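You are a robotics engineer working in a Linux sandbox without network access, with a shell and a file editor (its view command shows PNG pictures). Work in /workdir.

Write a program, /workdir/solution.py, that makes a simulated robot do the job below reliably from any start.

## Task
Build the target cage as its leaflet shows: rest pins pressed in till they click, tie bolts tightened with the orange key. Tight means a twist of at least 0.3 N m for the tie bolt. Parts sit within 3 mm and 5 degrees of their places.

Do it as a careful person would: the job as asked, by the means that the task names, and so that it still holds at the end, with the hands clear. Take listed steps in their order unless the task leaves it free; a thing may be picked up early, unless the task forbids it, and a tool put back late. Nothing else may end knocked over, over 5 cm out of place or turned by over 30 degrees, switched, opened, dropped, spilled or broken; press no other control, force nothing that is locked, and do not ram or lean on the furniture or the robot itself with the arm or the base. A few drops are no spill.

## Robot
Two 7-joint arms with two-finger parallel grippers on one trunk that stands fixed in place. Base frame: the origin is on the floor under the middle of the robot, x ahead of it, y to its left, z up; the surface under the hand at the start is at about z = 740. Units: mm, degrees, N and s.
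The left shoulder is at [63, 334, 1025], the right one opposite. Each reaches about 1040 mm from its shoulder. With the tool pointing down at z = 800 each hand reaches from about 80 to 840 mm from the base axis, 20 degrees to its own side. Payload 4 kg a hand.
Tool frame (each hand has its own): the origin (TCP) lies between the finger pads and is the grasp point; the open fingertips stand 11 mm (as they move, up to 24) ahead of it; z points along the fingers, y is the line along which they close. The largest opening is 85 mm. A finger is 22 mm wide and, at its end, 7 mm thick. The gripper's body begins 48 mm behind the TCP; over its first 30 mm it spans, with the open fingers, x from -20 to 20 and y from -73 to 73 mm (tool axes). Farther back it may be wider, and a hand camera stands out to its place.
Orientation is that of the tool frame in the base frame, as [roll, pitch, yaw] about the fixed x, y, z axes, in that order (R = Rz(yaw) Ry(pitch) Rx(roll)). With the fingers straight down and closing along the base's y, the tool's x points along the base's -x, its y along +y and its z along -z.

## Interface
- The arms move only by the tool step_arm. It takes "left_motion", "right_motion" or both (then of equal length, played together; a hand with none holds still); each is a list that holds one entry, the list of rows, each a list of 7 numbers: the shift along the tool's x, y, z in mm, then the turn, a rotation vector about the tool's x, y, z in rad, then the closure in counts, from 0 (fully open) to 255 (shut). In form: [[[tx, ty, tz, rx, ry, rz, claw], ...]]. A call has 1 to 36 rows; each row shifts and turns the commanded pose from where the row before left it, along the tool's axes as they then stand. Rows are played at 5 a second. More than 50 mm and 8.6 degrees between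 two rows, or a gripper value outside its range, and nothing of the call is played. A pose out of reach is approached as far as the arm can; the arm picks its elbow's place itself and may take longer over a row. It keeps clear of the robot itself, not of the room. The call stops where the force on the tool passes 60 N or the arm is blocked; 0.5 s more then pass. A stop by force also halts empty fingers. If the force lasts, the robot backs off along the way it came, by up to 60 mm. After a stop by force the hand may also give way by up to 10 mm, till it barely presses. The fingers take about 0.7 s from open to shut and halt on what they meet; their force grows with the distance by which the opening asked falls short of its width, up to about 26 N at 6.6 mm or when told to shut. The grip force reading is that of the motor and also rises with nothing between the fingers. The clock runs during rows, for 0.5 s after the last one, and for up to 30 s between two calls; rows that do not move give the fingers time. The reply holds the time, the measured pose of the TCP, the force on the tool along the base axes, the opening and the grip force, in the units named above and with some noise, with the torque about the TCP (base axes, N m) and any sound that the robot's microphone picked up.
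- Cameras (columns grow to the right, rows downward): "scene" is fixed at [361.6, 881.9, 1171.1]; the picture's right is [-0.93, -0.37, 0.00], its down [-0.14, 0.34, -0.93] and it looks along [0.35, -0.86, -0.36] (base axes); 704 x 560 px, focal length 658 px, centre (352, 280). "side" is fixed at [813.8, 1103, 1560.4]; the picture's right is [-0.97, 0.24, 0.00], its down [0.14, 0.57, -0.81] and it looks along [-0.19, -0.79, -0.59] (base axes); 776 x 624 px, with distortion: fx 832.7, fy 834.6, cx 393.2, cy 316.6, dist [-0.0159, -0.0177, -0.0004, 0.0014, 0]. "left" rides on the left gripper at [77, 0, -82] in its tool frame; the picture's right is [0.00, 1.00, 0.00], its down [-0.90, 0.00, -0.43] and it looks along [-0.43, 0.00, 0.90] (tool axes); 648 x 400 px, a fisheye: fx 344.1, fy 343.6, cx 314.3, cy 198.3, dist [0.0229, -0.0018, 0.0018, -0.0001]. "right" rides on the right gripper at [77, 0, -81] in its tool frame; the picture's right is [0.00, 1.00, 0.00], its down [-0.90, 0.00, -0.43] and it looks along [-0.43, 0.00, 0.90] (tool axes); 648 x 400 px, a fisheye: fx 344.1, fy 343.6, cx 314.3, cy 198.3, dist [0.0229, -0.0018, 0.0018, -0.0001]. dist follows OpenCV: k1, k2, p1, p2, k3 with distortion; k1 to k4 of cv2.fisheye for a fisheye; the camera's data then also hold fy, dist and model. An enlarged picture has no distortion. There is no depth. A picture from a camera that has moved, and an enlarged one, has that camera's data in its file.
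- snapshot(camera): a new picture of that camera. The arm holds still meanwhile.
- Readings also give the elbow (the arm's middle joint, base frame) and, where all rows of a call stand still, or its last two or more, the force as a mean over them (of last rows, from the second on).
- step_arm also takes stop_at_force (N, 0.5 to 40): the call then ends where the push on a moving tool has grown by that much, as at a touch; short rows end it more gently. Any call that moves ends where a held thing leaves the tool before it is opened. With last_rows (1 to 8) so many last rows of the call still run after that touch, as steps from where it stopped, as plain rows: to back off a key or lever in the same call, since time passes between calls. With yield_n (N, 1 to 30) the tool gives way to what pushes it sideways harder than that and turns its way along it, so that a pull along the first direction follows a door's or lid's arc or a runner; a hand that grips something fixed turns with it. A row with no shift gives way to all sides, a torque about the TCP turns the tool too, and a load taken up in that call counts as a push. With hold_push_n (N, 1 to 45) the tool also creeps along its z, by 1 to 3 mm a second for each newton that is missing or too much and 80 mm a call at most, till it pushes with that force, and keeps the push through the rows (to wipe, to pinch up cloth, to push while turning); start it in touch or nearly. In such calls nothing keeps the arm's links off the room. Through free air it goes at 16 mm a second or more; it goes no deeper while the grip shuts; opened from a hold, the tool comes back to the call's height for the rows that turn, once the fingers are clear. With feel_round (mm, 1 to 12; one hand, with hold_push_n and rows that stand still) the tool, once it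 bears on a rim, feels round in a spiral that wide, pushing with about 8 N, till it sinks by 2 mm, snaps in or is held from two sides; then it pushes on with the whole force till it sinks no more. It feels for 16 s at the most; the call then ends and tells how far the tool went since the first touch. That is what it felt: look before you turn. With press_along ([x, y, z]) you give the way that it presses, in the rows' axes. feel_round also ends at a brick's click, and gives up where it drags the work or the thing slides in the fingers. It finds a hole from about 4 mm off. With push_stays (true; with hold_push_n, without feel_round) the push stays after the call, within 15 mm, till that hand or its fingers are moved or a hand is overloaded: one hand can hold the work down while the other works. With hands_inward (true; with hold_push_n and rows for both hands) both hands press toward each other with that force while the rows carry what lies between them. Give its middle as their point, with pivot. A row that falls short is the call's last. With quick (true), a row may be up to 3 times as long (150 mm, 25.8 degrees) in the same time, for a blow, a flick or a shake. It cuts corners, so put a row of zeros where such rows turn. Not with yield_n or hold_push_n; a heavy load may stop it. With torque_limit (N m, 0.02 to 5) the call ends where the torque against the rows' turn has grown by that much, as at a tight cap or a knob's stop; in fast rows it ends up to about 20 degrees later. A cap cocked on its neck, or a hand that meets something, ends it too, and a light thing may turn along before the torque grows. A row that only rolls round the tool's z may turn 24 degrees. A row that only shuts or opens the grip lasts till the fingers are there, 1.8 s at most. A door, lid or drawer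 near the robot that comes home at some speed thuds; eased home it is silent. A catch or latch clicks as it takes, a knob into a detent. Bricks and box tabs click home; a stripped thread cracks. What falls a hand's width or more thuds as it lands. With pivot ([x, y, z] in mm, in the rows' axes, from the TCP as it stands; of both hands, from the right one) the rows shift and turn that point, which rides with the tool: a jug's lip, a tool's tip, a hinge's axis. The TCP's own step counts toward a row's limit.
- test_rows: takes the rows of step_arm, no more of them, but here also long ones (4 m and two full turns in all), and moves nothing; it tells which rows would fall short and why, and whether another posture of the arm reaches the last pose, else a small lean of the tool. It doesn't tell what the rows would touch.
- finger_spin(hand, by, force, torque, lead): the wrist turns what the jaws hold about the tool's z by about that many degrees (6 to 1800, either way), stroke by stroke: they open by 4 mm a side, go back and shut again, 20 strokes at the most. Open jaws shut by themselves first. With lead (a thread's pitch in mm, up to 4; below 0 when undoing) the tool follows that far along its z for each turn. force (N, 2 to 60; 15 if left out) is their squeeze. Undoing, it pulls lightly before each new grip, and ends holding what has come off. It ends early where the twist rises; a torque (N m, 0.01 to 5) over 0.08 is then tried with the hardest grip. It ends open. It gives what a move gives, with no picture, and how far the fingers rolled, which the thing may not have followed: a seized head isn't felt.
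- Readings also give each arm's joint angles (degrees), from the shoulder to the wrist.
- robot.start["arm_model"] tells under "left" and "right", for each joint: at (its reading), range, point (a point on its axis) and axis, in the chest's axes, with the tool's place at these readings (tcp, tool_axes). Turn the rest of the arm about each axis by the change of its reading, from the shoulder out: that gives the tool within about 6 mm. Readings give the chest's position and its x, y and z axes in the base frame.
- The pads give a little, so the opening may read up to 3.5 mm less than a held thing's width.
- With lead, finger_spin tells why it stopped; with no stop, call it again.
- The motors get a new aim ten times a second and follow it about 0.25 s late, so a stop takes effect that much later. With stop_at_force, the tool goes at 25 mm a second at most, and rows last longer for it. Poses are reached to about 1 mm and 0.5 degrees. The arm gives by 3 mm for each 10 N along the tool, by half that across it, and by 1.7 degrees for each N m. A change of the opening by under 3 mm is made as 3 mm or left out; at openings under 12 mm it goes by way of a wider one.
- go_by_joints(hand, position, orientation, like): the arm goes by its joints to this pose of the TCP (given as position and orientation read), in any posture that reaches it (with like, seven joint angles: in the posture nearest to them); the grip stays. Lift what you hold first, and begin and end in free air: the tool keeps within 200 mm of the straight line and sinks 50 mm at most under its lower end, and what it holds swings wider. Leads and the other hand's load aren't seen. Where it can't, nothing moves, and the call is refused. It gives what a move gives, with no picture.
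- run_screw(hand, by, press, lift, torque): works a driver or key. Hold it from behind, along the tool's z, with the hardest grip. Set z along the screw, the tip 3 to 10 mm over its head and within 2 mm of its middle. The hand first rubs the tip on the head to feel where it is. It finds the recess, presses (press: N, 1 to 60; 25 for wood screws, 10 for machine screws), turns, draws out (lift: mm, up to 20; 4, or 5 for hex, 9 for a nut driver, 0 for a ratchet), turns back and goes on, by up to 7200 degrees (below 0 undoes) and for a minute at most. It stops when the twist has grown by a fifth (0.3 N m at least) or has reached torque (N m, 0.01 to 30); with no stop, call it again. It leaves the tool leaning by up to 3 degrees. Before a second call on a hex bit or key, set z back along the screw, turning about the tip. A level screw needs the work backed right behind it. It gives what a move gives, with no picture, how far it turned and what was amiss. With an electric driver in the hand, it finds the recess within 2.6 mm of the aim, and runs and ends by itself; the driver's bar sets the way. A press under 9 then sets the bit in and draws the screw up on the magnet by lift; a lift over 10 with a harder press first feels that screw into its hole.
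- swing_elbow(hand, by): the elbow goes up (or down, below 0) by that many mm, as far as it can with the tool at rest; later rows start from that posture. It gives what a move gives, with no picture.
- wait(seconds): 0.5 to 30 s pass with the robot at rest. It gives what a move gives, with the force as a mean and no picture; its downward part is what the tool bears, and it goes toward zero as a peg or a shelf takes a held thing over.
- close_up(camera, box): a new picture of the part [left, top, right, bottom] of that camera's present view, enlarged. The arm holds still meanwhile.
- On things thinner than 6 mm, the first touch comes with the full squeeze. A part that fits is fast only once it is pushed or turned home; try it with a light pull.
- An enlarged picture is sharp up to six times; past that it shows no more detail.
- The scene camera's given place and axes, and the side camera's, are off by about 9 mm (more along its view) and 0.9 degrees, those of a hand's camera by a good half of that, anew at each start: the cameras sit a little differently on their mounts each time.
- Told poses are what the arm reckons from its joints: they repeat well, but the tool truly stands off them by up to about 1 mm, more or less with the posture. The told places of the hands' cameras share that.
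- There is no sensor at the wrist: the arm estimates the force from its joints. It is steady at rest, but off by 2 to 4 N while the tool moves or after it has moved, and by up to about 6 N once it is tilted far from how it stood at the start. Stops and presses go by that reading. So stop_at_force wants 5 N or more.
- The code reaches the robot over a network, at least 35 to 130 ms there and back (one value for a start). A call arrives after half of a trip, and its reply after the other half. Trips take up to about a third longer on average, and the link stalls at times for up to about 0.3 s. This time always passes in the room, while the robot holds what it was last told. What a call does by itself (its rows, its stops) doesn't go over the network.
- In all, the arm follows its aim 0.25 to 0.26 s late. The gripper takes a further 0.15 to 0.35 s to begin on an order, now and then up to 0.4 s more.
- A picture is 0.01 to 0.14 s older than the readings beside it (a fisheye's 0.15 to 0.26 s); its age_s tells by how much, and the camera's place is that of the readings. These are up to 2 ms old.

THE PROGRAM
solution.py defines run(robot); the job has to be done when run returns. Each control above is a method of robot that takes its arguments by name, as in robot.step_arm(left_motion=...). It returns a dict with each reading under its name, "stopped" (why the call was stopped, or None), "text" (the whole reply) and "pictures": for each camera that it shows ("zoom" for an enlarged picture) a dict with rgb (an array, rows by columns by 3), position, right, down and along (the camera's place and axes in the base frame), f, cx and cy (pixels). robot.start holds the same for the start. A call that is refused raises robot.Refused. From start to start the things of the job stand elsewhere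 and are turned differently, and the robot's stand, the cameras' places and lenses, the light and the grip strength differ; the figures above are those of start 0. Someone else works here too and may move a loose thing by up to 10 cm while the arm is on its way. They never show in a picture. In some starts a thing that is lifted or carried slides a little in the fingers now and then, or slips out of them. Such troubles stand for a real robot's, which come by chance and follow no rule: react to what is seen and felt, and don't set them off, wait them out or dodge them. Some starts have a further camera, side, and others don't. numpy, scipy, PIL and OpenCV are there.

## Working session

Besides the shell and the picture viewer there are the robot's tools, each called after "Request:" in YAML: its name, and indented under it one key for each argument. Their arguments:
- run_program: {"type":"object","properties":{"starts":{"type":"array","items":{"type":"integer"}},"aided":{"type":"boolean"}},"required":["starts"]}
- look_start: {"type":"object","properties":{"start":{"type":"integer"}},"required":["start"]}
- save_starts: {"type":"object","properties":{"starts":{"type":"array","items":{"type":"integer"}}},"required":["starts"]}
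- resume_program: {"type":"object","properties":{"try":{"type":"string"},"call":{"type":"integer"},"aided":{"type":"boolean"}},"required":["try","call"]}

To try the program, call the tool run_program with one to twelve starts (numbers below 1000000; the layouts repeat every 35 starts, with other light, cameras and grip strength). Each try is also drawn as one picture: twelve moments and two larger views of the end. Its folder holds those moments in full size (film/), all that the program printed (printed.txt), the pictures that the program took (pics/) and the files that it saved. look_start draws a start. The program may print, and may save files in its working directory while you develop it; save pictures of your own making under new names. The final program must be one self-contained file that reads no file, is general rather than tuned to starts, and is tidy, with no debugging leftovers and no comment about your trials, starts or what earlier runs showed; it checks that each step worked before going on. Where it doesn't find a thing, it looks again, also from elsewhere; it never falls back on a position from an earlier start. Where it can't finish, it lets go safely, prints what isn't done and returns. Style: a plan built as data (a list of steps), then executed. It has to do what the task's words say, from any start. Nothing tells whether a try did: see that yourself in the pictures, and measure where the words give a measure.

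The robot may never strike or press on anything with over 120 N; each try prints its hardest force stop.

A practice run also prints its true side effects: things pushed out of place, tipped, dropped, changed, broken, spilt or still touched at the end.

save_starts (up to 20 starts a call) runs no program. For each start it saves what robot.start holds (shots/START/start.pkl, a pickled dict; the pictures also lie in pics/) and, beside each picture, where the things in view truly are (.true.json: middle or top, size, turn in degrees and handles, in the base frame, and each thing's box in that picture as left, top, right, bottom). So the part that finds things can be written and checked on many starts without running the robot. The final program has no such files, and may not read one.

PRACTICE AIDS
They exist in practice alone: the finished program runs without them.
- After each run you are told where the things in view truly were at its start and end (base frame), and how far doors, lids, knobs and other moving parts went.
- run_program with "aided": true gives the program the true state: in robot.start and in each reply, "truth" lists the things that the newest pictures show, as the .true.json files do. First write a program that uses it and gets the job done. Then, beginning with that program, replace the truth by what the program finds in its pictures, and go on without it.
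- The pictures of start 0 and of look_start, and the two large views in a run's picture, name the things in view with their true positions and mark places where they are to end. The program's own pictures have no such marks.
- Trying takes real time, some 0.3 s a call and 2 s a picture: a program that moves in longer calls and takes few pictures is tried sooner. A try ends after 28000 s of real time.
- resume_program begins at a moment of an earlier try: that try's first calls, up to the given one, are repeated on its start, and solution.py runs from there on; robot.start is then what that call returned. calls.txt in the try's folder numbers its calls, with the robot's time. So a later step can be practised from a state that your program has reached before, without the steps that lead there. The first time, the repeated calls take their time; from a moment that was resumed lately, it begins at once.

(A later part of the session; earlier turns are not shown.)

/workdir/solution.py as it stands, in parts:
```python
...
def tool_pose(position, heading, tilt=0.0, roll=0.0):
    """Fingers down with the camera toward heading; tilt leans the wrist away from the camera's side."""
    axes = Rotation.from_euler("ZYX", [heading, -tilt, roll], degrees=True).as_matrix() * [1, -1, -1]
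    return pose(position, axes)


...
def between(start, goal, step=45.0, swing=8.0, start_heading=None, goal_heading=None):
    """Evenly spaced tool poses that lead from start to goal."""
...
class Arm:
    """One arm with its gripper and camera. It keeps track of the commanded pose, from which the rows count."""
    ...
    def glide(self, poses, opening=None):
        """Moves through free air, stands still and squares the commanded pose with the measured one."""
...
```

```bash
cd /workdir; cat src/k_building.py src/l_tightening.py src/m_plan.py src/z_debug.py
```

```text
# ---------------------------------------------------------------- building the cage

AWKWARD, HOPELESS = 1.8, 20.0       # costs of moves


class Builder(Handler):
    """Chooses the moves that bring each part to its seat."""

    def __init__(self, robot):
        super().__init__(robot)
        self.efforts = {}

    def seats(self):
        """(kind, seat) in the leaflet's order; within each of its steps, the seats farthest from the robot come first."""
        return [(kind, seat) for kind, seats in CAGE
                for seat in sorted(seats, key=lambda seat: -np.linalg.norm((self.home @ seat)[:2, 3]))]

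    def places(self, k):
        return places_at(self.bench.the(PLATE), *self.seats[k])

    def arm_costs(self):
        return [(arm, 0.0 if arm is self.active else 0.5) for arm in self.usable]

    def options(self, thing, places, count):
        return list(itertools.islice(moves(self.bench, self.arm_costs(), thing, places), count))

    def least_cost(self, bench, thing, places, without=()):
        move = next(moves(bench, [(arm, 0.0) for arm in self.usable], thing, places, without), None)
        return move.cost if move else HOPELESS

    def outlook(self, k):
        """The bench as it will be when seat k is due, but for the parts that lie about."""
        plate, rack = self.bench.the(PLATE), self.bench.the(RACK)
        later = {KEY, *(kind for kind, _ in self.seats[k:])} - {self.seats[k][0]}
        staying = [thing for thing in self.bench.things if not thing.kind.grips or (thing.holder is rack and thing.kind in later)]
        return Bench(staying + [Thing(kind, seat, plate) for kind, seat in self.seats[:k]], self.bench.table)

    def effort(self, thing, k):
        """What it will cost to bring the thing straight to seat k."""
        key = k, thing.kind, (thing.local * (10, 10, 10, 0.3)).astype(int).tobytes()
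        if key not in self.efforts:
            self.efforts[key] = self.least_cost(self.outlook(k), thing, self.places(k))
        return self.efforts[key]

    def allot(self, things, numbers):
        """(effort, thing, seat number) for the best way to share out these seats among the things."""
        efforts = np.array([[self.effort(thing, k) for k in numbers] for thing in things]).reshape(len(things), len(numbers))
        return [(efforts[i, j], things[i], numbers[j]) for i, j in zip(*linear_sum_assignment(efforts))]

    def via(self, thing, stops, onward, limit):
        """(move, the stops) for the best move to one of the stops, if it and the onward cost from there keep the limit."""
        rests, totals = {}, []
        for move in self.options(thing, stops, 600):
            key = move.place[1].round(1).tobytes()
            if move.cost > min([limit] + [total + 0.5 for total, _ in totals]) or (key not in rests and len(rests) > 60):
                break
            if key not in rests:
                rests[key] = onward(Thing(thing.kind, *move.place[::-1]))
            totals.append((move.cost + rests[key], move))
        ranked = [move for total, move in sorted(totals, key=lambda pair: pair[0]) if total < limit]
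        move = next(filter(self.can_do, ranked[:30]), None)
        return move and (move, [move.place, *(other.place for other in ranked)])

    def stage(self, thing, onward, limit=HOPELESS):
        """(move, its places) to a stop from which the onward cost is low, or to one from which the thing can be stood up."""
        if thing.stops > 3:
            return None
        holes = free_holes(self.bench, thing.kind)
        found = self.via(thing, holes, onward, limit) or self.via(thing, free_spots(self.bench, thing), onward, limit)
        if not found and holes and limit > HOPELESS / 2 and off_plumb(thing.pose) > 20:
            found = self.via(thing, free_spots(self.bench, thing),
                             lambda there: self.least_cost(self.bench, there, holes, [thing]), limit)
        return found

    def move_toward(self, thing, places):
        """(move, its places): straight there, else to a stop where the thing can be taken afresh; None if there is none."""
        move = next(filter(self.can_do, self.options(thing, places, 30)), None)
        return (move, places) if move else self.stage(thing, lambda there: self.least_cost(self.bench, there, places, [thing]))

    def clear_round(self, points, spare=()):
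        """(move, its places) that takes away the loose part that is nearest to any of the points."""
        def gap(thing):
            return np.linalg.norm((carry(thing.pose, thing.kind.shape.skin(7.0))[:, None] - points)[..., :2], axis=-1).min()

        lasts = {kind: k for k, (kind, _) in enumerate(self.seats)}
        near = [thing for thing in self.bench.loose() if thing not in spare and thing.kind in lasts and gap(thing) < 90]
        for thing in sorted(near, key=gap):
            def onward(there):
                return self.effort(there, lasts[there.kind]) + 3 * (gap(there) < 90)

            if found := self.stage(thing, onward):
                return found
        return None

    def next_move(self, k):
        """(move, its places): first for any part that the growing cage would put out of reach, then for seat k."""
        loose, kind = self.bench.loose(), self.seats[k][0]
        due = {other: [j for j in range(k, len(self.seats)) if self.seats[j][0] is other] for other, _ in self.seats[k:]}
        for other, numbers in due.items():
            for effort, thing, j in self.allot([thing for thing in loose if thing.kind is other], numbers):
                if effort > AWKWARD and (found := self.stage(thing, functools.partial(self.effort, k=j), effort - 0.8)):
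                    return found
        parts, ranked = [thing for thing in loose if thing.kind is kind], []
        for thing in parts:
            rest = sum(entry[0] for entry in self.allot([other for other in parts if other is not thing], due[kind][1:]))
            ranked += [(move.cost + rest, move) for move in self.options(thing, self.places(k), 20)]
        move = next(filter(self.can_do, [move for _, move in sorted(ranked, key=lambda pair: pair[0])[:50]]), None)
        if move:
            return move, self.places(k)
        for thing in parts:
            if found := self.move_toward(thing, self.places(k)):
                return found
        found = self.clear_round(np.array([thing.pose[:3, 3] for thing in parts] + [pose_of(self.places(k)[0])[:3, 3]]))
        if not found:
            raise Trouble(f"there is no way to bring a {kind.name} to its seat")
        return found

    def is_seated(self, k):
        thing = self.bench.occupant(self.bench.the(PLATE), self.seats[k][1])
        return thing is not None and thing.seated

    def install(self, k):
        """One more move toward having a part home in seat k."""
        (kind, seat), plate, places = self.seats[k], self.bench.the(PLATE), self.places(k)
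        thing = self.bench.occupant(plate, seat)
        if thing is None:
            return self.carry_out(*self.next_move(k))
        local = min((local for _, local in places), key=lambda T: np.linalg.norm(twist_between(T, thing.local)[3:]))
        move = next(filter(self.can_do, self.options(thing, [(plate, local)], 30)), None)
        if move is None:
            raise Trouble(f"the {kind.name} in the cage is out of reach")
        arm, arm.heard = move.arm, ""
        if kind is not PIN:
            self.go(arm, hover_over(kind, thing.pose, move.take), move.opening)
        elif self.grasp(move):
            before = arm.tool
            self.push(arm, before, (12, 22))
            thing.seated = distance(before, arm.tool) < 2 and arm.holds()
            self.let_go(arm)
        return self.inspect(arm, thing, local)


# ---------------------------------------------------------------- tightening

KEY_TIP = np.array([0.0, 0.0, -KEY_LENGTH])
KEY_STRAIN = 0.72       # the most at which an arm can still turn the key plumb
THREAD_PITCH = 1.25


def key_strains(arm, tops):
    """How hard it is for the arm to hold the key plumb on bolt heads at these points."""
    ahead = level(azimuth(tops - arm.shoulder))
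    tools = np.zeros((*tops.shape[:-1], 4, 4))
    tools[..., :3, 0], tools[..., :3, 2], tools[..., :3, 3] = ahead, -UP, tops + UP * (KEY_LENGTH + 14)
    return arm.strain(tools)


def sweep(start, goal):
    """The poses through which the plate slides."""
    twist = twist_between(start, goal)
    count = int(max(distance(start, goal) / 5, np.degrees(abs(twist[5])))) + 2
    return np.array([twisted(start, s * twist) for s in np.linspace(0, 1, count)])


def slides(bench, goals, home):
    """The sweeps to those of the goals that the cage can slide to without meeting anything or leaving the table."""
    plate = bench.the(PLATE)
    relief, border = bench.relief(bench.family(plate)), ConvexHull(np.vstack(bench.ground)[:, :2]).equations
    for goal in goals:
        if (border[:, :2] @ goal[:2, 3] + border[:, 2]).max() < -30:
            poses = sweep(plate.pose, goal)
            points = place_points(poses, PLATE.shape.skin(9.0))
            snug = np.array([min(distance(T, home), distance(T, plate.pose)) < 40 for T in poses])
            heights = np.where(snug[:, None], relief.height(points, 0), relief.height(points, 2))
            if heights[1:].max() < bench.table + 1:
                yield poses


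class Fitter(Builder):
    """Tightens the bolts; for that the cage may have to be slid nearer, and back again."""

    def key_takes(self, arm):
        """Ways for the arm to draw the key from the rack with the fingers plumb."""
        key = self.bench.the(KEY)
        places = [(key.holder, key.local)]
        return list(itertools.islice(moves(self.bench, [(arm, 0.0)], key, places, tilts=[0.0]), 4))

    def key_is_home(self):
        return self.bench.the(KEY).holder is self.bench.the(RACK)

    def stow_key(self):
        key, places = self.bench.the(KEY), free_holes(self.bench, KEY)
        if self.active.load is key:
            return self.put(self.active, places)
        found = self.move_toward(key, places) or self.clear_round(key.pose[None, :3, 3], [key])
        if found is None:
            raise Trouble("there is no way to bring the key to the rack")
        return self.carry_out(*found)

    def hold_for_slide(self, poses):
        """A move that takes the cage by a bar and follows the plate through these poses; None if there is none."""
        steps, options = poses[np.linspace(0, len(poses) - 1, 9).astype(int)] @ inverse(poses[0]), []
        surroundings = self.relief(self.bench.family(self.bench.the(PLATE)))
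        for bar in self.bench.all(LONG_BAR) + self.bench.all(SHORT_BAR):
            relief = self.relief([bar])
            for hold, take, _ in ways_to_take(bar.kind, bar.pose):
                room = room_cost(relief, take, hold.grip.width, TAKE_PLAY) + 3 * hold.grip.cost + 2 * (bar.kind is SHORT_BAR)
                if np.isfinite(room) and surroundings.gap(place_points(steps @ take, hand_points(40)), 1).min() > 0:
                    options += [Move(cost + room + posture_costs(arm, steps @ take, 50).max(), arm, bar, hold, take, None,
                                     steps[-1] @ take, hold.grip.width + TAKE_PLAY) for arm, cost in self.arm_costs()]
        for move in sorted((move for move in options if np.isfinite(move.cost)), key=lambda move: move.cost)[:12]:
            hover, onward = hover_over(move.thing.kind, move.thing.pose, move.take), [*(steps @ move.take), raised(move.put, 50)]
            if not self.is_bad(move) and self.can_reach(move.arm, hover, move.opening, onward):
                return move
        return None

    def slide_cage(self, goals):
        """Slides the cage over the table to the first of the goals that it can."""
        plate = self.bench.the(PLATE)
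        for poses in itertools.islice(slides(self.bench, goals, self.home), 0, 40, 4):
            if move := self.hold_for_slide(poses):
                break
        else:
            raise Trouble("there is no way to slide the cage")
        arm, bar, start = move.arm, move.thing, plate.pose
        if DEBUG: DEBUG("slide", arm.name, bar.kind.name, move.hold.grip.point, move.hold.tilt, move.cost, twist_between(start, poses[-1]) * (1, 1, 1, 57.3, 57.3, 57.3))
        if self.grasp(move):
            before, arm.load = arm.tool, None
            if arm.play(list(poses @ inverse(start) @ arm.aim), stop_at_force=PUSH_LIMIT):
                arm.play([arm.aim] * 2)
            if DEBUG: DEBUG("slid", arm.force, arm.reading["stopped"], twist_between(arm.aim, arm.tool) * (1, 1, 1, 57.3, 57.3, 57.3))
            moved = arm.tool @ inverse(before) @ start
            plate.pose, arm.load = upright((*moved[:2, 3], start[2, 3]), yaw_of(moved)), bar
            self.focus = plate.pose[:3, 3]
            arm.play([arm.tool])
            self.let_go(arm)
            check_fixture(self.bench, plate, [arm.look()])
            self.study(arm, around(bar.kind, bar.pose), plate, None)

    def bring_near(self, bolt, arms):
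        """Slides the cage to where one of the arms reaches this bolt, and as many of the other slack ones as may be."""
        plate = self.bench.the(PLATE)
        ways = list(itertools.product(np.arange(0.0, 360, 8), np.arange(15.0, 300, 15), range(-45, 46, 15)))
        goals = np.array([shifted(plate.pose, level(angle) * length) @ turn("z", spin) for angle, length, spin in ways])
        tops = place_points(goals, np.array([other.local[:3, 3] for other in [bolt, *self.bench.all(BOLT)] if not other.tight]))
        strains = np.array([key_strains(arm, tops) for arm in arms]).reshape(len(arms), *tops.shape[:2])
        costs = np.sum(5 * (strains > KEY_STRAIN - 0.1), 2) + 3 * np.minimum(strains, 1).max(2) ** 2
        costs = np.where(strains[..., 0] < KEY_STRAIN - 0.06, costs, np.inf).min(0, initial=np.inf)
        costs += [length / 80 + abs(spin) / 30 for _, length, spin in ways]
        self.slide_cage(goals[np.argsort(costs)[:np.isfinite(costs).sum()]])

    def cage_is_home(self):
        return not differ(self.bench.the(PLATE).pose, self.home, 20, 8)

    def slide_cage_home(self):
        plate = self.bench.the(PLATE)
        goals = [shifted(self.home, level(angle) * length) for length in (0, 4, 8, 12) for angle in np.arange(0.0, 360, 45)]
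        goals += [shifted(T, level(angle) * length) for T in sweep(self.home, plate.pose)[:-8:4]
                  for length in (0, 15, 30) for angle in np.arange(0.0, 360, 45)]
        self.slide_cage(goals)

    def is_tight(self, seat):
        bolt = self.bench.occupant(self.bench.the(PLATE), seat)
        return bolt is not None and bolt.tight

    def tighten(self, seat):
        """One more move toward having the bolt in this seat tight."""
        bolt, key = self.bench.occupant(self.bench.the(PLATE), seat), self.bench.the(KEY)
        top = bolt.pose[None, :3, 3]
        if self.active.load is key and key_strains(self.active, top)[0] < KEY_STRAIN:
            return self.turn_key(self.active, bolt)
        if not self.key_is_home():
            return self.stow_key()
        takes = {arm: ways for arm in self.usable if (ways := self.key_takes(arm))}
        slack = np.array([other.pose[:3, 3] for other in self.bench.all(BOLT) if not other.tight])
        for arm in sorted(takes, key=lambda arm: np.minimum(key_strains(arm, slack), 2).sum()):
            if key_strains(arm, top)[0] < KEY_STRAIN - 0.02 and (move := next(filter(self.can_do, takes[arm]), None)):
                return self.take(move)
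        return self.bring_near(bolt, list(takes))

    def set_key(self, arm, bolt):
        """Brings the key's tip just over the bolt's head. False if the key sits askew in the fingers."""
        def over(top, height):
            tool = tool_pose((0, 0, 0), azimuth(top - arm.shoulder))
            return shifted(tool, top + UP * height - carry(tool @ arm.held, KEY_TIP))

        self.focus = bolt.pose[:3, 3]
        sight = over(self.focus, 14)
        if distance(sight, arm.aim) < 25:
            arm.rise(max(0.0, sight[2, 3] - arm.aim[2, 3]))
            arm.glide(between(arm.aim, sight, 45, 8, arm.heading(arm.aim, present=True), arm.heading(sight)))
        else:
            self.go(arm, sight)
        points = np.vstack([around(KEY, arm.tool @ arm.held), self.focus + 20 * level(np.arange(0.0, 360, 45))])
        views, seen = self.study(arm, points, bolt.holder, bolt)
        fit = fit_shape(BOLT.shape, seen @ bolt.local, views[:1], spread(1.5, 0.7, 0.5, 5), 3.0, self.bench.screens([bolt]))
        if DEBUG: DEBUG("bolt", fit.merit, fit.count, fit.pose[:3, 3] - (seen @ bolt.local)[:3, 3], "tip", carry(arm.held, KEY_TIP), off_plumb(arm.held))
        if np.linalg.norm(carry(arm.held, KEY_TIP)[:2]) > 4 or off_plumb(arm.held) > 4:
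            return False
        arm.glide(between(arm.aim, over((fit.pose if fit.merit > 0.5 else seen @ bolt.local)[:3, 3], 5)))
        return True

    def turn_key(self, arm, bolt):
        if not self.set_key(arm, bolt):
            return self.stow_key()
        reply = arm.take_reading(self.robot.run_screw(hand=arm.name, by=1500, press=10, lift=5, torque=0.45), 1.0)
        if DEBUG: DEBUG("screw", reply["text"].replace("\n", " | "))
        if not arm.holds():
            raise Trouble("the key has left the fingers")
        sunk = reply.get("turned", 0) / 360 * THREAD_PITCH
        bolt.local = raised(bolt.local, -min(sunk, bolt.local[2, 3] - BOLT_SEATS[0][2, 3] + BOLT_TRAVEL))
        if reply["stopped"] and "no recess" not in reply["stopped"]:
            if DEBUG: DEBUG("ck")
            bolt.tight = True
        arm.rise(12, 4)


# ---------------------------------------------------------------- the plan

@dataclass
class Step:
    title: str
    is_done: callable
    advance: callable       # one move toward being done
    moves_left: int = 16
    troubles_left: int = 5


def make_plan(fitter):
    """The leaflet's steps in their order."""
    bind, numbers = functools.partial, {id(seat): number for number, (_, seats) in enumerate(CAGE, 2) for seat in seats}
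    plan = [Step(f"leaflet step {numbers[id(seat)]}: the {kind.name} at {seat[0, 3]:.0f}, {seat[1, 3]:.0f} on the plate",
                 bind(fitter.is_seated, k), bind(fitter.install, k)) for k, (kind, seat) in enumerate(fitter.seats)]
    plan += [Step(f"tighten the tie bolt at {seat[0, 3]:.0f}, {seat[1, 3]:.0f}", bind(fitter.is_tight, seat), bind(fitter.tighten, seat))
             for kind, seat in fitter.seats if kind is BOLT]
    return plan + [Step("put the key back", fitter.key_is_home, fitter.stow_key),
                   Step("slide the cage back", fitter.cage_is_home, fitter.slide_cage_home)]


def execute(fitter, plan):
    """Always works on the first step that is not done, so that what comes undone is done again."""
    while step := next((step for step in plan if not step.is_done()), None):
        if not step.moves_left or not step.troubles_left:
            raise Trouble(f"{step.title} fails again and again")
        step.moves_left -= 1
        if DEBUG: DEBUG("step", step.title, fitter)
        try:
            step.advance()
        except Trouble as trouble:
            print(f"{step.title}: {trouble}")
            if DEBUG: DEBUG("trouble", trouble)
            step.troubles_left -= 1
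            fitter.free_hand(fitter.active)
            fitter.look_again(fitter.focus)


def run(robot):
    fitter, plan = Fitter(robot), None
    try:
        fitter.survey()
        plan = make_plan(fitter)
        execute(fitter, plan)
    except Trouble as trouble:
        print(f"Giving up: {trouble}")
    fitter.withdraw()

DEBUG = None
```

```bash
cd /workdir; cat dev/hook.py dev/e9.py dev/b.sh dev/lg.sh dev/ed.py dev/rep.py
```

```text
import pickle as _pk, time as _tm, io as _io
_T0=_tm.time()
def _f(a,n=1): return np.round(np.asarray(a,float),n).tolist()
_LOG=open('log.txt','w') if 'OFFLINE' not in globals() else None
_ST=dict(calls=0,t=0,views=[])
def say(*a,loud=False):
    s=f'[{_tm.time()-_T0:4.0f}|{_tm.process_time():4.0f}|t{_ST["t"]:.0f}|c{_ST["calls"]}|v{len(_ST["views"])-1}] '+' '.join(str(x) for x in a)
    if _LOG: _LOG.write(s+'\n'); _LOG.flush()
    if loud or not _LOG: print(s,flush=True)
_B=[]
def _dbg(k,*a):
    if k=='seat':
        arm,c,T,d=a; say('seat',arm.name,_f(c[:3,3]),_f(np.degrees(twist_between(np.eye(4),c)[3:]),2),'plate',_f(T[:3,3]),_f(yaw_of(T)),_f(lean(T),2),'off',_f(arm.offset),_f(d))
    elif k=='sight': a[0].merit<.9 and say('sight %.2f'%a[0].merit,a[0].count,_f(a[0].pose[:3,3]))
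    elif k=='step': _ST['b']=None; _B[:]=[a[1]]; dump(a[1],f'ck{_ST["calls"]}.pkl'); say('STEP',a[0])
    elif k=='ck': dump(_B[0],f'ck{_ST["calls"]}.pkl'); say('CK')
    elif k=='check' and a[2]>.7: pass
    elif k=='trouble':
        say('TROUBLE',a[0]); _B.append(1)
        _ST['troubles']=_ST.get('troubles',0)+1
        if _ST['troubles']>MAXT: raise Trouble('dev stop')
    elif isinstance(k,str):
        if len(a)>2 and isinstance(a[-2],Shape):
            sh,T=a[-2:]; a=a[:-2]; n=len(_ST['views'])-1
            if k!='holder': _ST.setdefault('fits',[]).append((n-(k=='inspect' and _ST.get('two',0)==n),k,a[0],T))
            else: _ST['two']=n; _ST.setdefault('fits',[]).append((n,k,(a[0],[(x.name,l) for x,l in _B[0].bench.contents(_B[0].bench.the(_KINDS[a[0]]))]),T))
            c=carry(T,(sh.hull.max(0)+sh.hull.min(0))/2 if k!='holder' else (0,0,-7)); tr=[t for t in _ST.get('truth',[]) if np.linalg.norm(t['centre']-c)<25]
            if tr:
                t=min(tr,key=lambda t:np.linalg.norm(t['centre']-c)); a=(*a,'| err',_f(c-t['centre']),t['yaw'],t['tilt'])
        say(k,*[_f(x,2) if isinstance(x,(np.ndarray,float,np.floating)) else x for x in a])
DEBUG=_dbg
_look=Arm.look
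def look(self,points=None):
    v=_look(self,points); _ST['views'].append((self.name,v.pose,v.screens[0][1],self.opening,_ST['calls'])); return v
Arm.look=look
_review=review
def review(bench,views,outward,thorough):
    _review(bench,views,outward,thorough); say('review',len(views),thorough,{k.name:bench.missing(k) for k in (RACK,LEAFLET,STAND,*PARTS) if bench.missing(k)})
_KINDS={k.name:k for k in (PLATE,RACK,STAND,LEAFLET,UNSEEN,*PARTS)}
class _Spy:
    def __init__(s,r): s._r=r; s.start=r.start; s.Refused=r.Refused
    def __getattr__(s,n):
        f=getattr(s._r,n)
        def g(*a,**k):
            _ST['calls']+=1; r=f(*a,**k); _ST['t']=r.get('t',_ST['t'])
            if r.get('truth'): _ST['truth']=r['truth']['things'] if isinstance(r['truth'],dict) else r['truth']
            if r.get('heard') or (r.get('stopped') and 'stop_at_force' not in k): say('  !',n,r.get('heard'),r.get('stopped'))
            if n=='test_rows' and 'every row is in reach' not in r['text']: say('  test_rows:',r['text'][:130].replace('\n',' | '))
            return r
        return g
class _P(_pk.Pickler):
    def persistent_id(s,o):
        if isinstance(o,Kind): return ('kind',o.name)
        if isinstance(o,_Spy): return ('robot',)
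        if isinstance(o,View): return ('view',{k:v for k,v in o.__dict__.items() if k in('pose','focal','centre','lens','size')})
        if isinstance(o,Thing) : return ('thing',id(o),o.__dict__) if id(o) not in s.seen and not s.seen.add(id(o)) else ('thing',id(o),None)
        if isinstance(o,(Arm,Bench)): return ('obj',type(o).__name__,id(o),o.__dict__ if id(o) not in s.seen and not s.seen.add(id(o)) else None)
def dump(b,name):
    for a in b.arms: a.reading={k:v for k,v in a.reading.items() if k!='pictures'}
    with open(name,'wb') as f: p=_P(f); p.seen=set(); p.dump(({k:v for k,v in b.__dict__.items() if k not in('efforts','seats')},_ST))
def restore(name,robot,cls):
    objs={}
    class U(_pk.Unpickler):
        def persistent_load(s,i):
            if i[0]=='kind': return _KINDS[i[1]]
            if i[0]=='robot': return robot
            if i[0]=='view': v=View.__new__(View); v.__dict__.update(i[1]); v.screens=[]; return v
            c,k,d=(Thing,i[1],i[2]) if i[0]=='thing' else (globals()[i[1]],i[2],i[3])
            o=objs.setdefault(k,c.__new__(c))
            if d is not None: o.__dict__.update(d)
            return o
    d,st=U(open(name,'rb')).load(); b=cls.__new__(cls); b.__dict__.update(d); b.efforts={}; b.__dict__.pop('seats',0); _ST.update(st); return b
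def run(robot):
    robot=_Spy(robot)
    b=restore(RESUME,robot,Fitter) if RESUME else Fitter(robot)
    if RESUME: _ST['troubles']=0
    try:
        if not RESUME: b.survey()
        execute(b,make_plan(b))
        b.withdraw()
    except Trouble as t: say('GIVE UP',t,loud=True)
    finally: dump(b,'bench.pkl'); say('end',loud=True)
RESUME=None
MAXT=4
#!/bin/bash
cd /workdir; cat src/*.py dev/hook.py dev/$1.py > solution.py
if [ -n "$2" ]; then sed -i "s#^RESUME=None#RESUME='/workdir/runs/$2'#" solution.py; fi
python3 -c "
OFFLINE=1
exec(open('solution.py').read())"; python3 -m pyflakes solution.py 2>/dev/null | head
#!/bin/bash
# lg.sh RUN from to  (robot seconds)
cut -c1-230 runs/$1/log.txt | grep -v test_rows | sed 's/^\[ *[0-9]*| *[0-9]*|/[/; s/, / /g; s/leaflet step //' | awk -v a=${2:-0} -v b=${3:-99999} '{t=substr($1,3)+0; if(t>=a&&t<=b)print}'
def sub(f,a,b,n=1):
    f='/workdir/src/'+f if '/' not in f else f
    s=open(f).read(); assert s.count(a)>=1,(f,a); open(f,'w').write(s.replace(a,b) if n==0 else s.replace(a,b,n))
def cut(f,a,b,new):
    f='/workdir/src/'+f if '/' not in f else f
    s=open(f).read(); i=s.index(a); j=s.index(b,i) if b else len(s); open(f,'w').write(s[:i]+new+s[j:])
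from tools import *
import lay
OFFLINE=1
load(globals(),'zz'); exec(open('/workdir/dev/hook.py').read())
import json,types,time
from PIL import Image
def pic(f):
    d=json.load(open(f[:-4]+'.json')); d['rgb']=np.array(Image.open(f).convert('RGB')); return d
class Run:
    def __init__(s,d,name='bench.pkl'):
        s.d=sorted(glob.glob(f'/workdir/runs/{d}'+('' if 'start' in d else '*')))[0]; s.n=int(s.d.split('start')[1])
        s.L=restore(s.d+'/'+name,None,Fitter); s.b=s.L.bench; s.arms={a.name:a for a in s.L.arms}
        st=[f for f in (s.d+'/bench.pkl',) if os.path.exists(f)]
        if st and name!='bench.pkl': restore(st[0],None,Lookout)
        s.views=list(_ST['views'])
        fs=[f for f in sorted(glob.glob(s.d+'/pics/*.png'),key=lambda f:int(os.path.basename(f).split('_')[0])) if not os.path.basename(f).startswith('000')]
        s.files=[None]*(len(s.views)-len(fs))+fs
    def view(s,k):
        name,cam,tool,op,c=s.views[k]; p=pic(s.files[k]); v=View(p,cam,[(hand_shape(round(op)),tool)]); v.rgb=p['rgb']; v.tool=tool; v.arm=s.arms[name]; return v
    def show(s,ks,cols=2,scale=1,out='/workdir/v/a.png',more=(),things=True):
        ims=[]
        for k in ks:
            v=s.view(k); im=np.ascontiguousarray(v.rgb[...,::-1])
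            for t in s.b.things*things:
                if t.kind is not UNSEEN: im=overlay(v,[t.body],s.b.screens([t]),im=im)
            if more: im=overlay(v,more,im=im)
            cv2.putText(im,str(k),(5,25),0,.8,(255,0,255),2); ims.append(im)
        mont(ims,out,cols,scale)
    def table(s):
        for t in s.b.things: print('%-10s'%t.kind.name,t.pose[:3,3].round(1),'yaw %.0f lean %.0f'%(yaw_of(t.pose),lean(t.pose)),t.holder.kind.name if t.holder else '')
```

```bash
cd /workdir; ls runs | tail -30; ls runs/021_start12 | head -8; sed -n 1,25p runs/021_start12/calls.txt | cut -c1-220; ls runs/021_start12/pics | head; cat runs/021_start12/pics/$(ls runs/021_start12/pics | grep json | sed -n 20p); grep -l "snapshot\|close_up" runs/*/printed.txt | head
```

```text
016_start24
017_start1
018_start0
018_start1
018_start24
018_start3
019_start1
019_start24
019_start3
019_start42
020_start12
020_start15
020_start17
020_start18
020_start2
020_start20
020_start25
020_start28
020_start33
020_start5
020_start6
020_start9
021_start0
021_start1
021_start12
021_start24
021_start3
021_start33
021_start7
021_start9
bench.pkl
calls.txt
ck108.pkl
ck125.pkl
ck147.pkl
ck168.pkl
ck204.pkl
ck229.pkl
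1 1.2 s test_rows
2 2.8 s step_arm
3 10.7 s go_by_joints
4 10.8 s test_rows
5 12.2 s step_arm
6 19.1 s go_by_joints
7 19.5 s test_rows
8 22.5 s step_arm
9 22.6 s close_up
10 23.0 s test_rows
11 25.6 s step_arm
12 25.7 s close_up
13 26.2 s test_rows
14 30.9 s step_arm
15 31.0 s close_up
16 31.4 s test_rows
17 34.1 s step_arm
18 34.2 s close_up
19 34.7 s test_rows
20 37.3 s step_arm
21 37.4 s close_up
22 38.0 s test_rows
23 41.9 s step_arm
24 42.0 s snapshot
25 42.2 s test_rows
000_left.json
000_left.png
000_right.json
000_right.png
000_scene.json
000_scene.png
000_side.json
000_side.png
011_zoom.json
011_zoom.png
{"position": [540.7, -521.8, 942.5], "right": [-0.9582, 0.286, -0.0024], "down": [0.2845, 0.9542, 0.0917], "along": [0.0285, 0.0872, -0.9958], "f": 457.4, "cx": 320.3, "cy": 336.1, "age_s": 0.19}
```

```bash
cd /workdir; cat dev/t38.py; cat dev/tools.py; cat dev/t27.py; cat dev/t28.py; cat dev/mk.sh
```

```text
from rep import *
import sys
runs=[Run(n) for n in ('020_start2','020_start9','020_start15','020_start20','021_start24','020_start33')]
data=[]
for r in runs:
    S=r.b.the(STAND).pose; G=upright((*carry(S,(-44,230,0))[:2],r.b.table),yaw_of(S))
    vs=[r.view(k) for k in range(min(30,len(r.views)))]; vs=[v for v in vs if v.lens is not None]
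    data.append((r,S,G,vs))
def tray(hx,hy,h,d,c=12):
    return Shape(4.,1.).loft([(0,rectangle(hx-d,hy-d,c)),(h,rectangle(hx,hy,c))],DARK).done()
for hx,hy,h,d in [(142.5,123,25,0),(142.5,123,25,3),(141,121,30,0),(141,121,30,3),(142,122,28,2),(140,120,32,2),(144,124,22,0),(140,120,30,0),(143,123,28,0)]:
    k=Kind('t',tray(hx,hy,h,d)); out=[]
    for r,S,G,vs in data:
        vv=best_views(vs,k,G,[])[:4]
        f=fit_shape(k.shape,G,vv,spread(8,.3,.1,3),8.,r.b.screens()); out.append((f.support,*(inverse(S)@f.pose)[:2,3],yaw_of(inverse(S)@f.pose)))
    out=np.array(out); print(hx,hy,h,d,out[:,0].round(2),out[:,1:].mean(0).round(1),out[:,1:].std(0).round(1))
# stand thickness
for r,S,G,vs in data:
    vv=best_views(vs,STAND,S,[])[:5]
    f=fit_shape(STAND.shape,raised(S,1),vv,spread(3,5,.1,3),4.,r.b.screens([r.b.the(STAND)])); print(f.support,(f.pose[2,3]-r.b.table).round(1),len(vv))
import glob,pickle,sys,os
import numpy as np, cv2
sys.path.insert(0,'/workdir/dev')
from mont import mont
np.set_printoptions(precision=2,suppress=True,linewidth=170)
def load(g,upto='z'):
    src=''.join(open(f).read() for f in sorted(glob.glob('/workdir/src/*.py')) if os.path.basename(f)[0]<=upto)
    open('/tmp/_all.py','w').write(src)
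    exec(compile(src,'/tmp/_all.py','exec'),g)
    g.update(overlay=lambda *a,**k:overlay(g,*a,**k),groups=lambda *a,**k:groups(g,*a,**k))
def pk(f): return pickle.load(open(f,'rb'))
def overlay(g,view,items,screens=(),scale=1,im=None):
    if im is None:
        im=np.ascontiguousarray(view.rgb[...,::-1].astype(np.uint8))
        if scale!=1: im=cv2.resize(im,None,fx=scale,fy=scale,interpolation=cv2.INTER_CUBIC)
    for shape,T in items:
        idx=g['visible_edges'](shape,T,view,[*screens,*view.screens])
        if len(idx)<1: continue
        m=g['match_edges'](shape,T,view,idx,.6); e,_=g['misfit'](shape,T,m)
        uv=(view.project(g['carry'](T,shape.point[idx]))+.5)*scale-.5
        for p,ok in zip(uv,m.found&(abs(e)<max(.3,1.2*m.pixel))):
            cv2.circle(im,(int(p[0]*16),int(p[1]*16)),18,(0,255,0) if ok else (0,0,255),-1,cv2.LINE_AA,4)
    return im
def groups(g,shape,T,view,reach=.8,screens=()):
    idx=g['visible_edges'](shape,T,view,screens); m=g['match_edges'](shape,T,view,idx,reach); e,_=g['misfit'](shape,T,m)
    out={}
    for k in np.unique(shape.group[idx]):
        s=(shape.group[idx]==k)&m.found
        if s.sum()>3: out[int(k)]=(round(float(-np.median(e[s])),2),int(s.sum()))
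    return out
from rep import *
import sys
from rep import _ST,_KINDS
ims=[]
for spec in sys.argv[3:]:
    name,ks=spec.split(':'); r=Run(name)
    fits={(n,k):(name,T) for n,k,name,T in _ST['fits'] if k!='holder'}
    for k in map(int,ks.split(',')):
        v=r.view(k)
        nm,T=next(f for (n,_),f in fits.items() if n==k)
        im=overlay(v,[(_KINDS[nm].shape,T)])
        cv2.putText(im,name[9:]+':'+str(k),(5,25),0,.8,(255,0,255),2); ims.append(cv2.resize(im,(648,648*im.shape[0]//im.shape[1])))
        print(k,nm,v.focal[0],T[:3,3].round(1),'lean %.1f'%lean(T),tool_angles(v.tool).round(0),v.arm.name)
mont(ims,'/workdir/v/a.png',int(sys.argv[1]),float(sys.argv[2]))
from rep import *
import sys,rep
from rep import _ST,_KINDS
for d in sys.argv[1:]:
    r=Run(d)
    for n,k,name,T in list(_ST['fits']):
        if k!='load': continue
        v=r.view(n); arm=v.arm; arm.load=Thing(_KINDS[name],T); arm.held=inverse(v.tool)@T; arm.held[1,3]=0
        arm.reading=dict(arm.reading); arm.reading[arm.name+'_grip_width']=r.views[n][3]
        rep.DEBUG=lambda k,*a: print(d,n,arm.name,a[0],'%.2f'%a[1],a[2],a[3])
        r.L.fit_load(arm,v)
#!/bin/bash
cd /workdir/dev; L=${1:-1}; shift
A=("$@"); [ ${#A[@]} = 0 ] && A=(019_start{42,24,3,1} 018_start0 020_start{2,5,6,9,12,15,17,18,20,28,33})
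n=${#A[@]}; h=$(((n+1)/2))
(python3 mock.py $L "${A[@]:0:h}" > /tmp/m1 2>&1 & python3 mock.py $L "${A[@]:h}" > /tmp/m2 2>&1; wait); cat /tmp/m1 /tmp/m2 | grep -v "^    slide\|^    key"
```

```bash
cd /workdir; cat src/*.py > solution.py; cat >> solution.py <<'E'

def run(robot):
    a=Arm(robot,'right')
    a.glide(between(a.aim,tool_pose((500,-300,1000),-60,20)))
    r=robot.snapshot(camera='right'); print(sorted(r)); print(r['text'])
    r=robot.close_up(camera='right',box=[200,100,400,300]); print(sorted(r)); print(r['text'])
    print(a.reading['text'])
E
```

```text
(no output)
```

Request:
run_program:
  starts: [1]

```text
start 1: the program ran to its end; ended at 3 s after 3 calls; force stops 0; side effects: none; picture: runs/022_start1/film.png
truly, at the start (base frame, mm): cage base plate middle [715.0, 14.0, 747.0], turned -90.0 degrees; hexagon post middle [561.0, 127.0, 770.0], turned -83.0 degrees; hexagon post middle [560.0, 16.0, 770.0], turned 142.0 degrees; hexagon post middle [477.0, 246.0, 770.0], turned 73.0 degrees; hexagon post middle [419.0, -66.0, 770.0], turned 8.0 degrees; hexagon post middle [539.0, 295.0, 770.0], turned -53.0 degrees; hexagon post middle [831.0, 260.0, 770.0], turned 93.0 degrees; hexagon post middle [485.0, 293.0, 770.0], turned 73.0 degrees; hexagon post middle [438.0, 158.0, 770.0], turned 154.0 degrees; long cage bar middle [460.0, 20.0, 748.0], turned -90.0 degrees; short cage bar middle [459.0, -156.0, 748.0], turned -81.0 degrees; long cage bar middle [512.0, 55.0, 748.0], turned -92.0 degrees; short cage bar middle [627.0, 48.0, 748.0], turned -85.0 degrees; tie bolt middle [687.0, -197.0, 814.0], turned -90.0 degrees; tie bolt middle [687.0, -261.0, 814.0], turned -90.0 degrees; tie bolt middle [747.0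, -197.0, 814.0], turned -90.0 degrees
truly, at the end (base frame, mm): cage base plate middle [715.0, 14.0, 747.0], turned -90.0 degrees; hexagon post middle [561.0, 127.0, 770.0], turned -83.0 degrees; hexagon post middle [560.0, 16.0, 770.0], turned 142.0 degrees; hexagon post middle [477.0, 246.0, 770.0], turned 73.0 degrees; hexagon post middle [419.0, -66.0, 770.0], turned 8.0 degrees; hexagon post middle [539.0, 295.0, 770.0], turned -53.0 degrees; hexagon post middle [831.0, 260.0, 770.0], turned 93.0 degrees; hexagon post middle [485.0, 293.0, 770.0], turned 73.0 degrees; hexagon post middle [438.0, 158.0, 770.0], turned 154.0 degrees; long cage bar middle [460.0, 20.0, 748.0], turned -90.0 degrees; short cage bar middle [459.0, -156.0, 748.0], turned -81.0 degrees; long cage bar middle [512.0, 55.0, 748.0], turned -92.0 degrees; short cage bar middle [627.0, 48.0, 748.0], turned -85.0 degrees; tie bolt middle [687.0, -197.0, 814.0], turned -90.0 degrees; tie bolt middle [687.0, -261.0, 814.0], turned -90.0 degrees; tie bolt middle [747.0, -197.0, 814.0], turned -90.0 degrees
['pictures', 'stopped', 'taken', 'text']
taken
['3.04 times; it has an f, cx and cy of its own', 'pictures', 'stopped', 'text']
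3.04 times; it has an f, cx and cy of its own
t: 2.4
left_position: [418.4, 190.4, 1090.5]
left_orientation: [-179.9, 0.2, 180.0]
left_force: [0.0, -0.1, -0.3]
left_torque: [0.02, 0.02, 0.0]
left_grip_width: 85.1
left_finger_force: 0.1
left_joint angles: [-3.4, 12.0, -30.7, 86.6, 6.2, 82.9, 152.5]
left_elbow: [144.2, 341.1, 1437.0]
right_position: [503.8, -247.4, 1002.0]
right_orientation: [-179.9, -10.3, -118.2]
right_force: [-2.0, -1.5, 0.0]
right_torque: [0.19, -0.34, -0.1]
right_grip_width: 85.1
right_finger_force: 0.0
right_joint angles: [-20.1, 64.7, -103.8, 79.4, 65.9, 117.2, 175.6]
right_elbow: [409.9, -473.1, 1210.1]
right hand out of reach, approached as far as the arm can: row 9 (row 9: joint 6, 7 at its end (1 is at the shoulder); short by 5.0 mm and 6.0 degrees)
right joints allow a turn about the tool's z of: [360.0, 0.0]
chest position: [-0.1, 0.0, 1024.8]
chest axes: [[1.0, 0.0, 0.0], [0.0, 1.0, 0.0], [0.0, 0.0, 1.0]]
```

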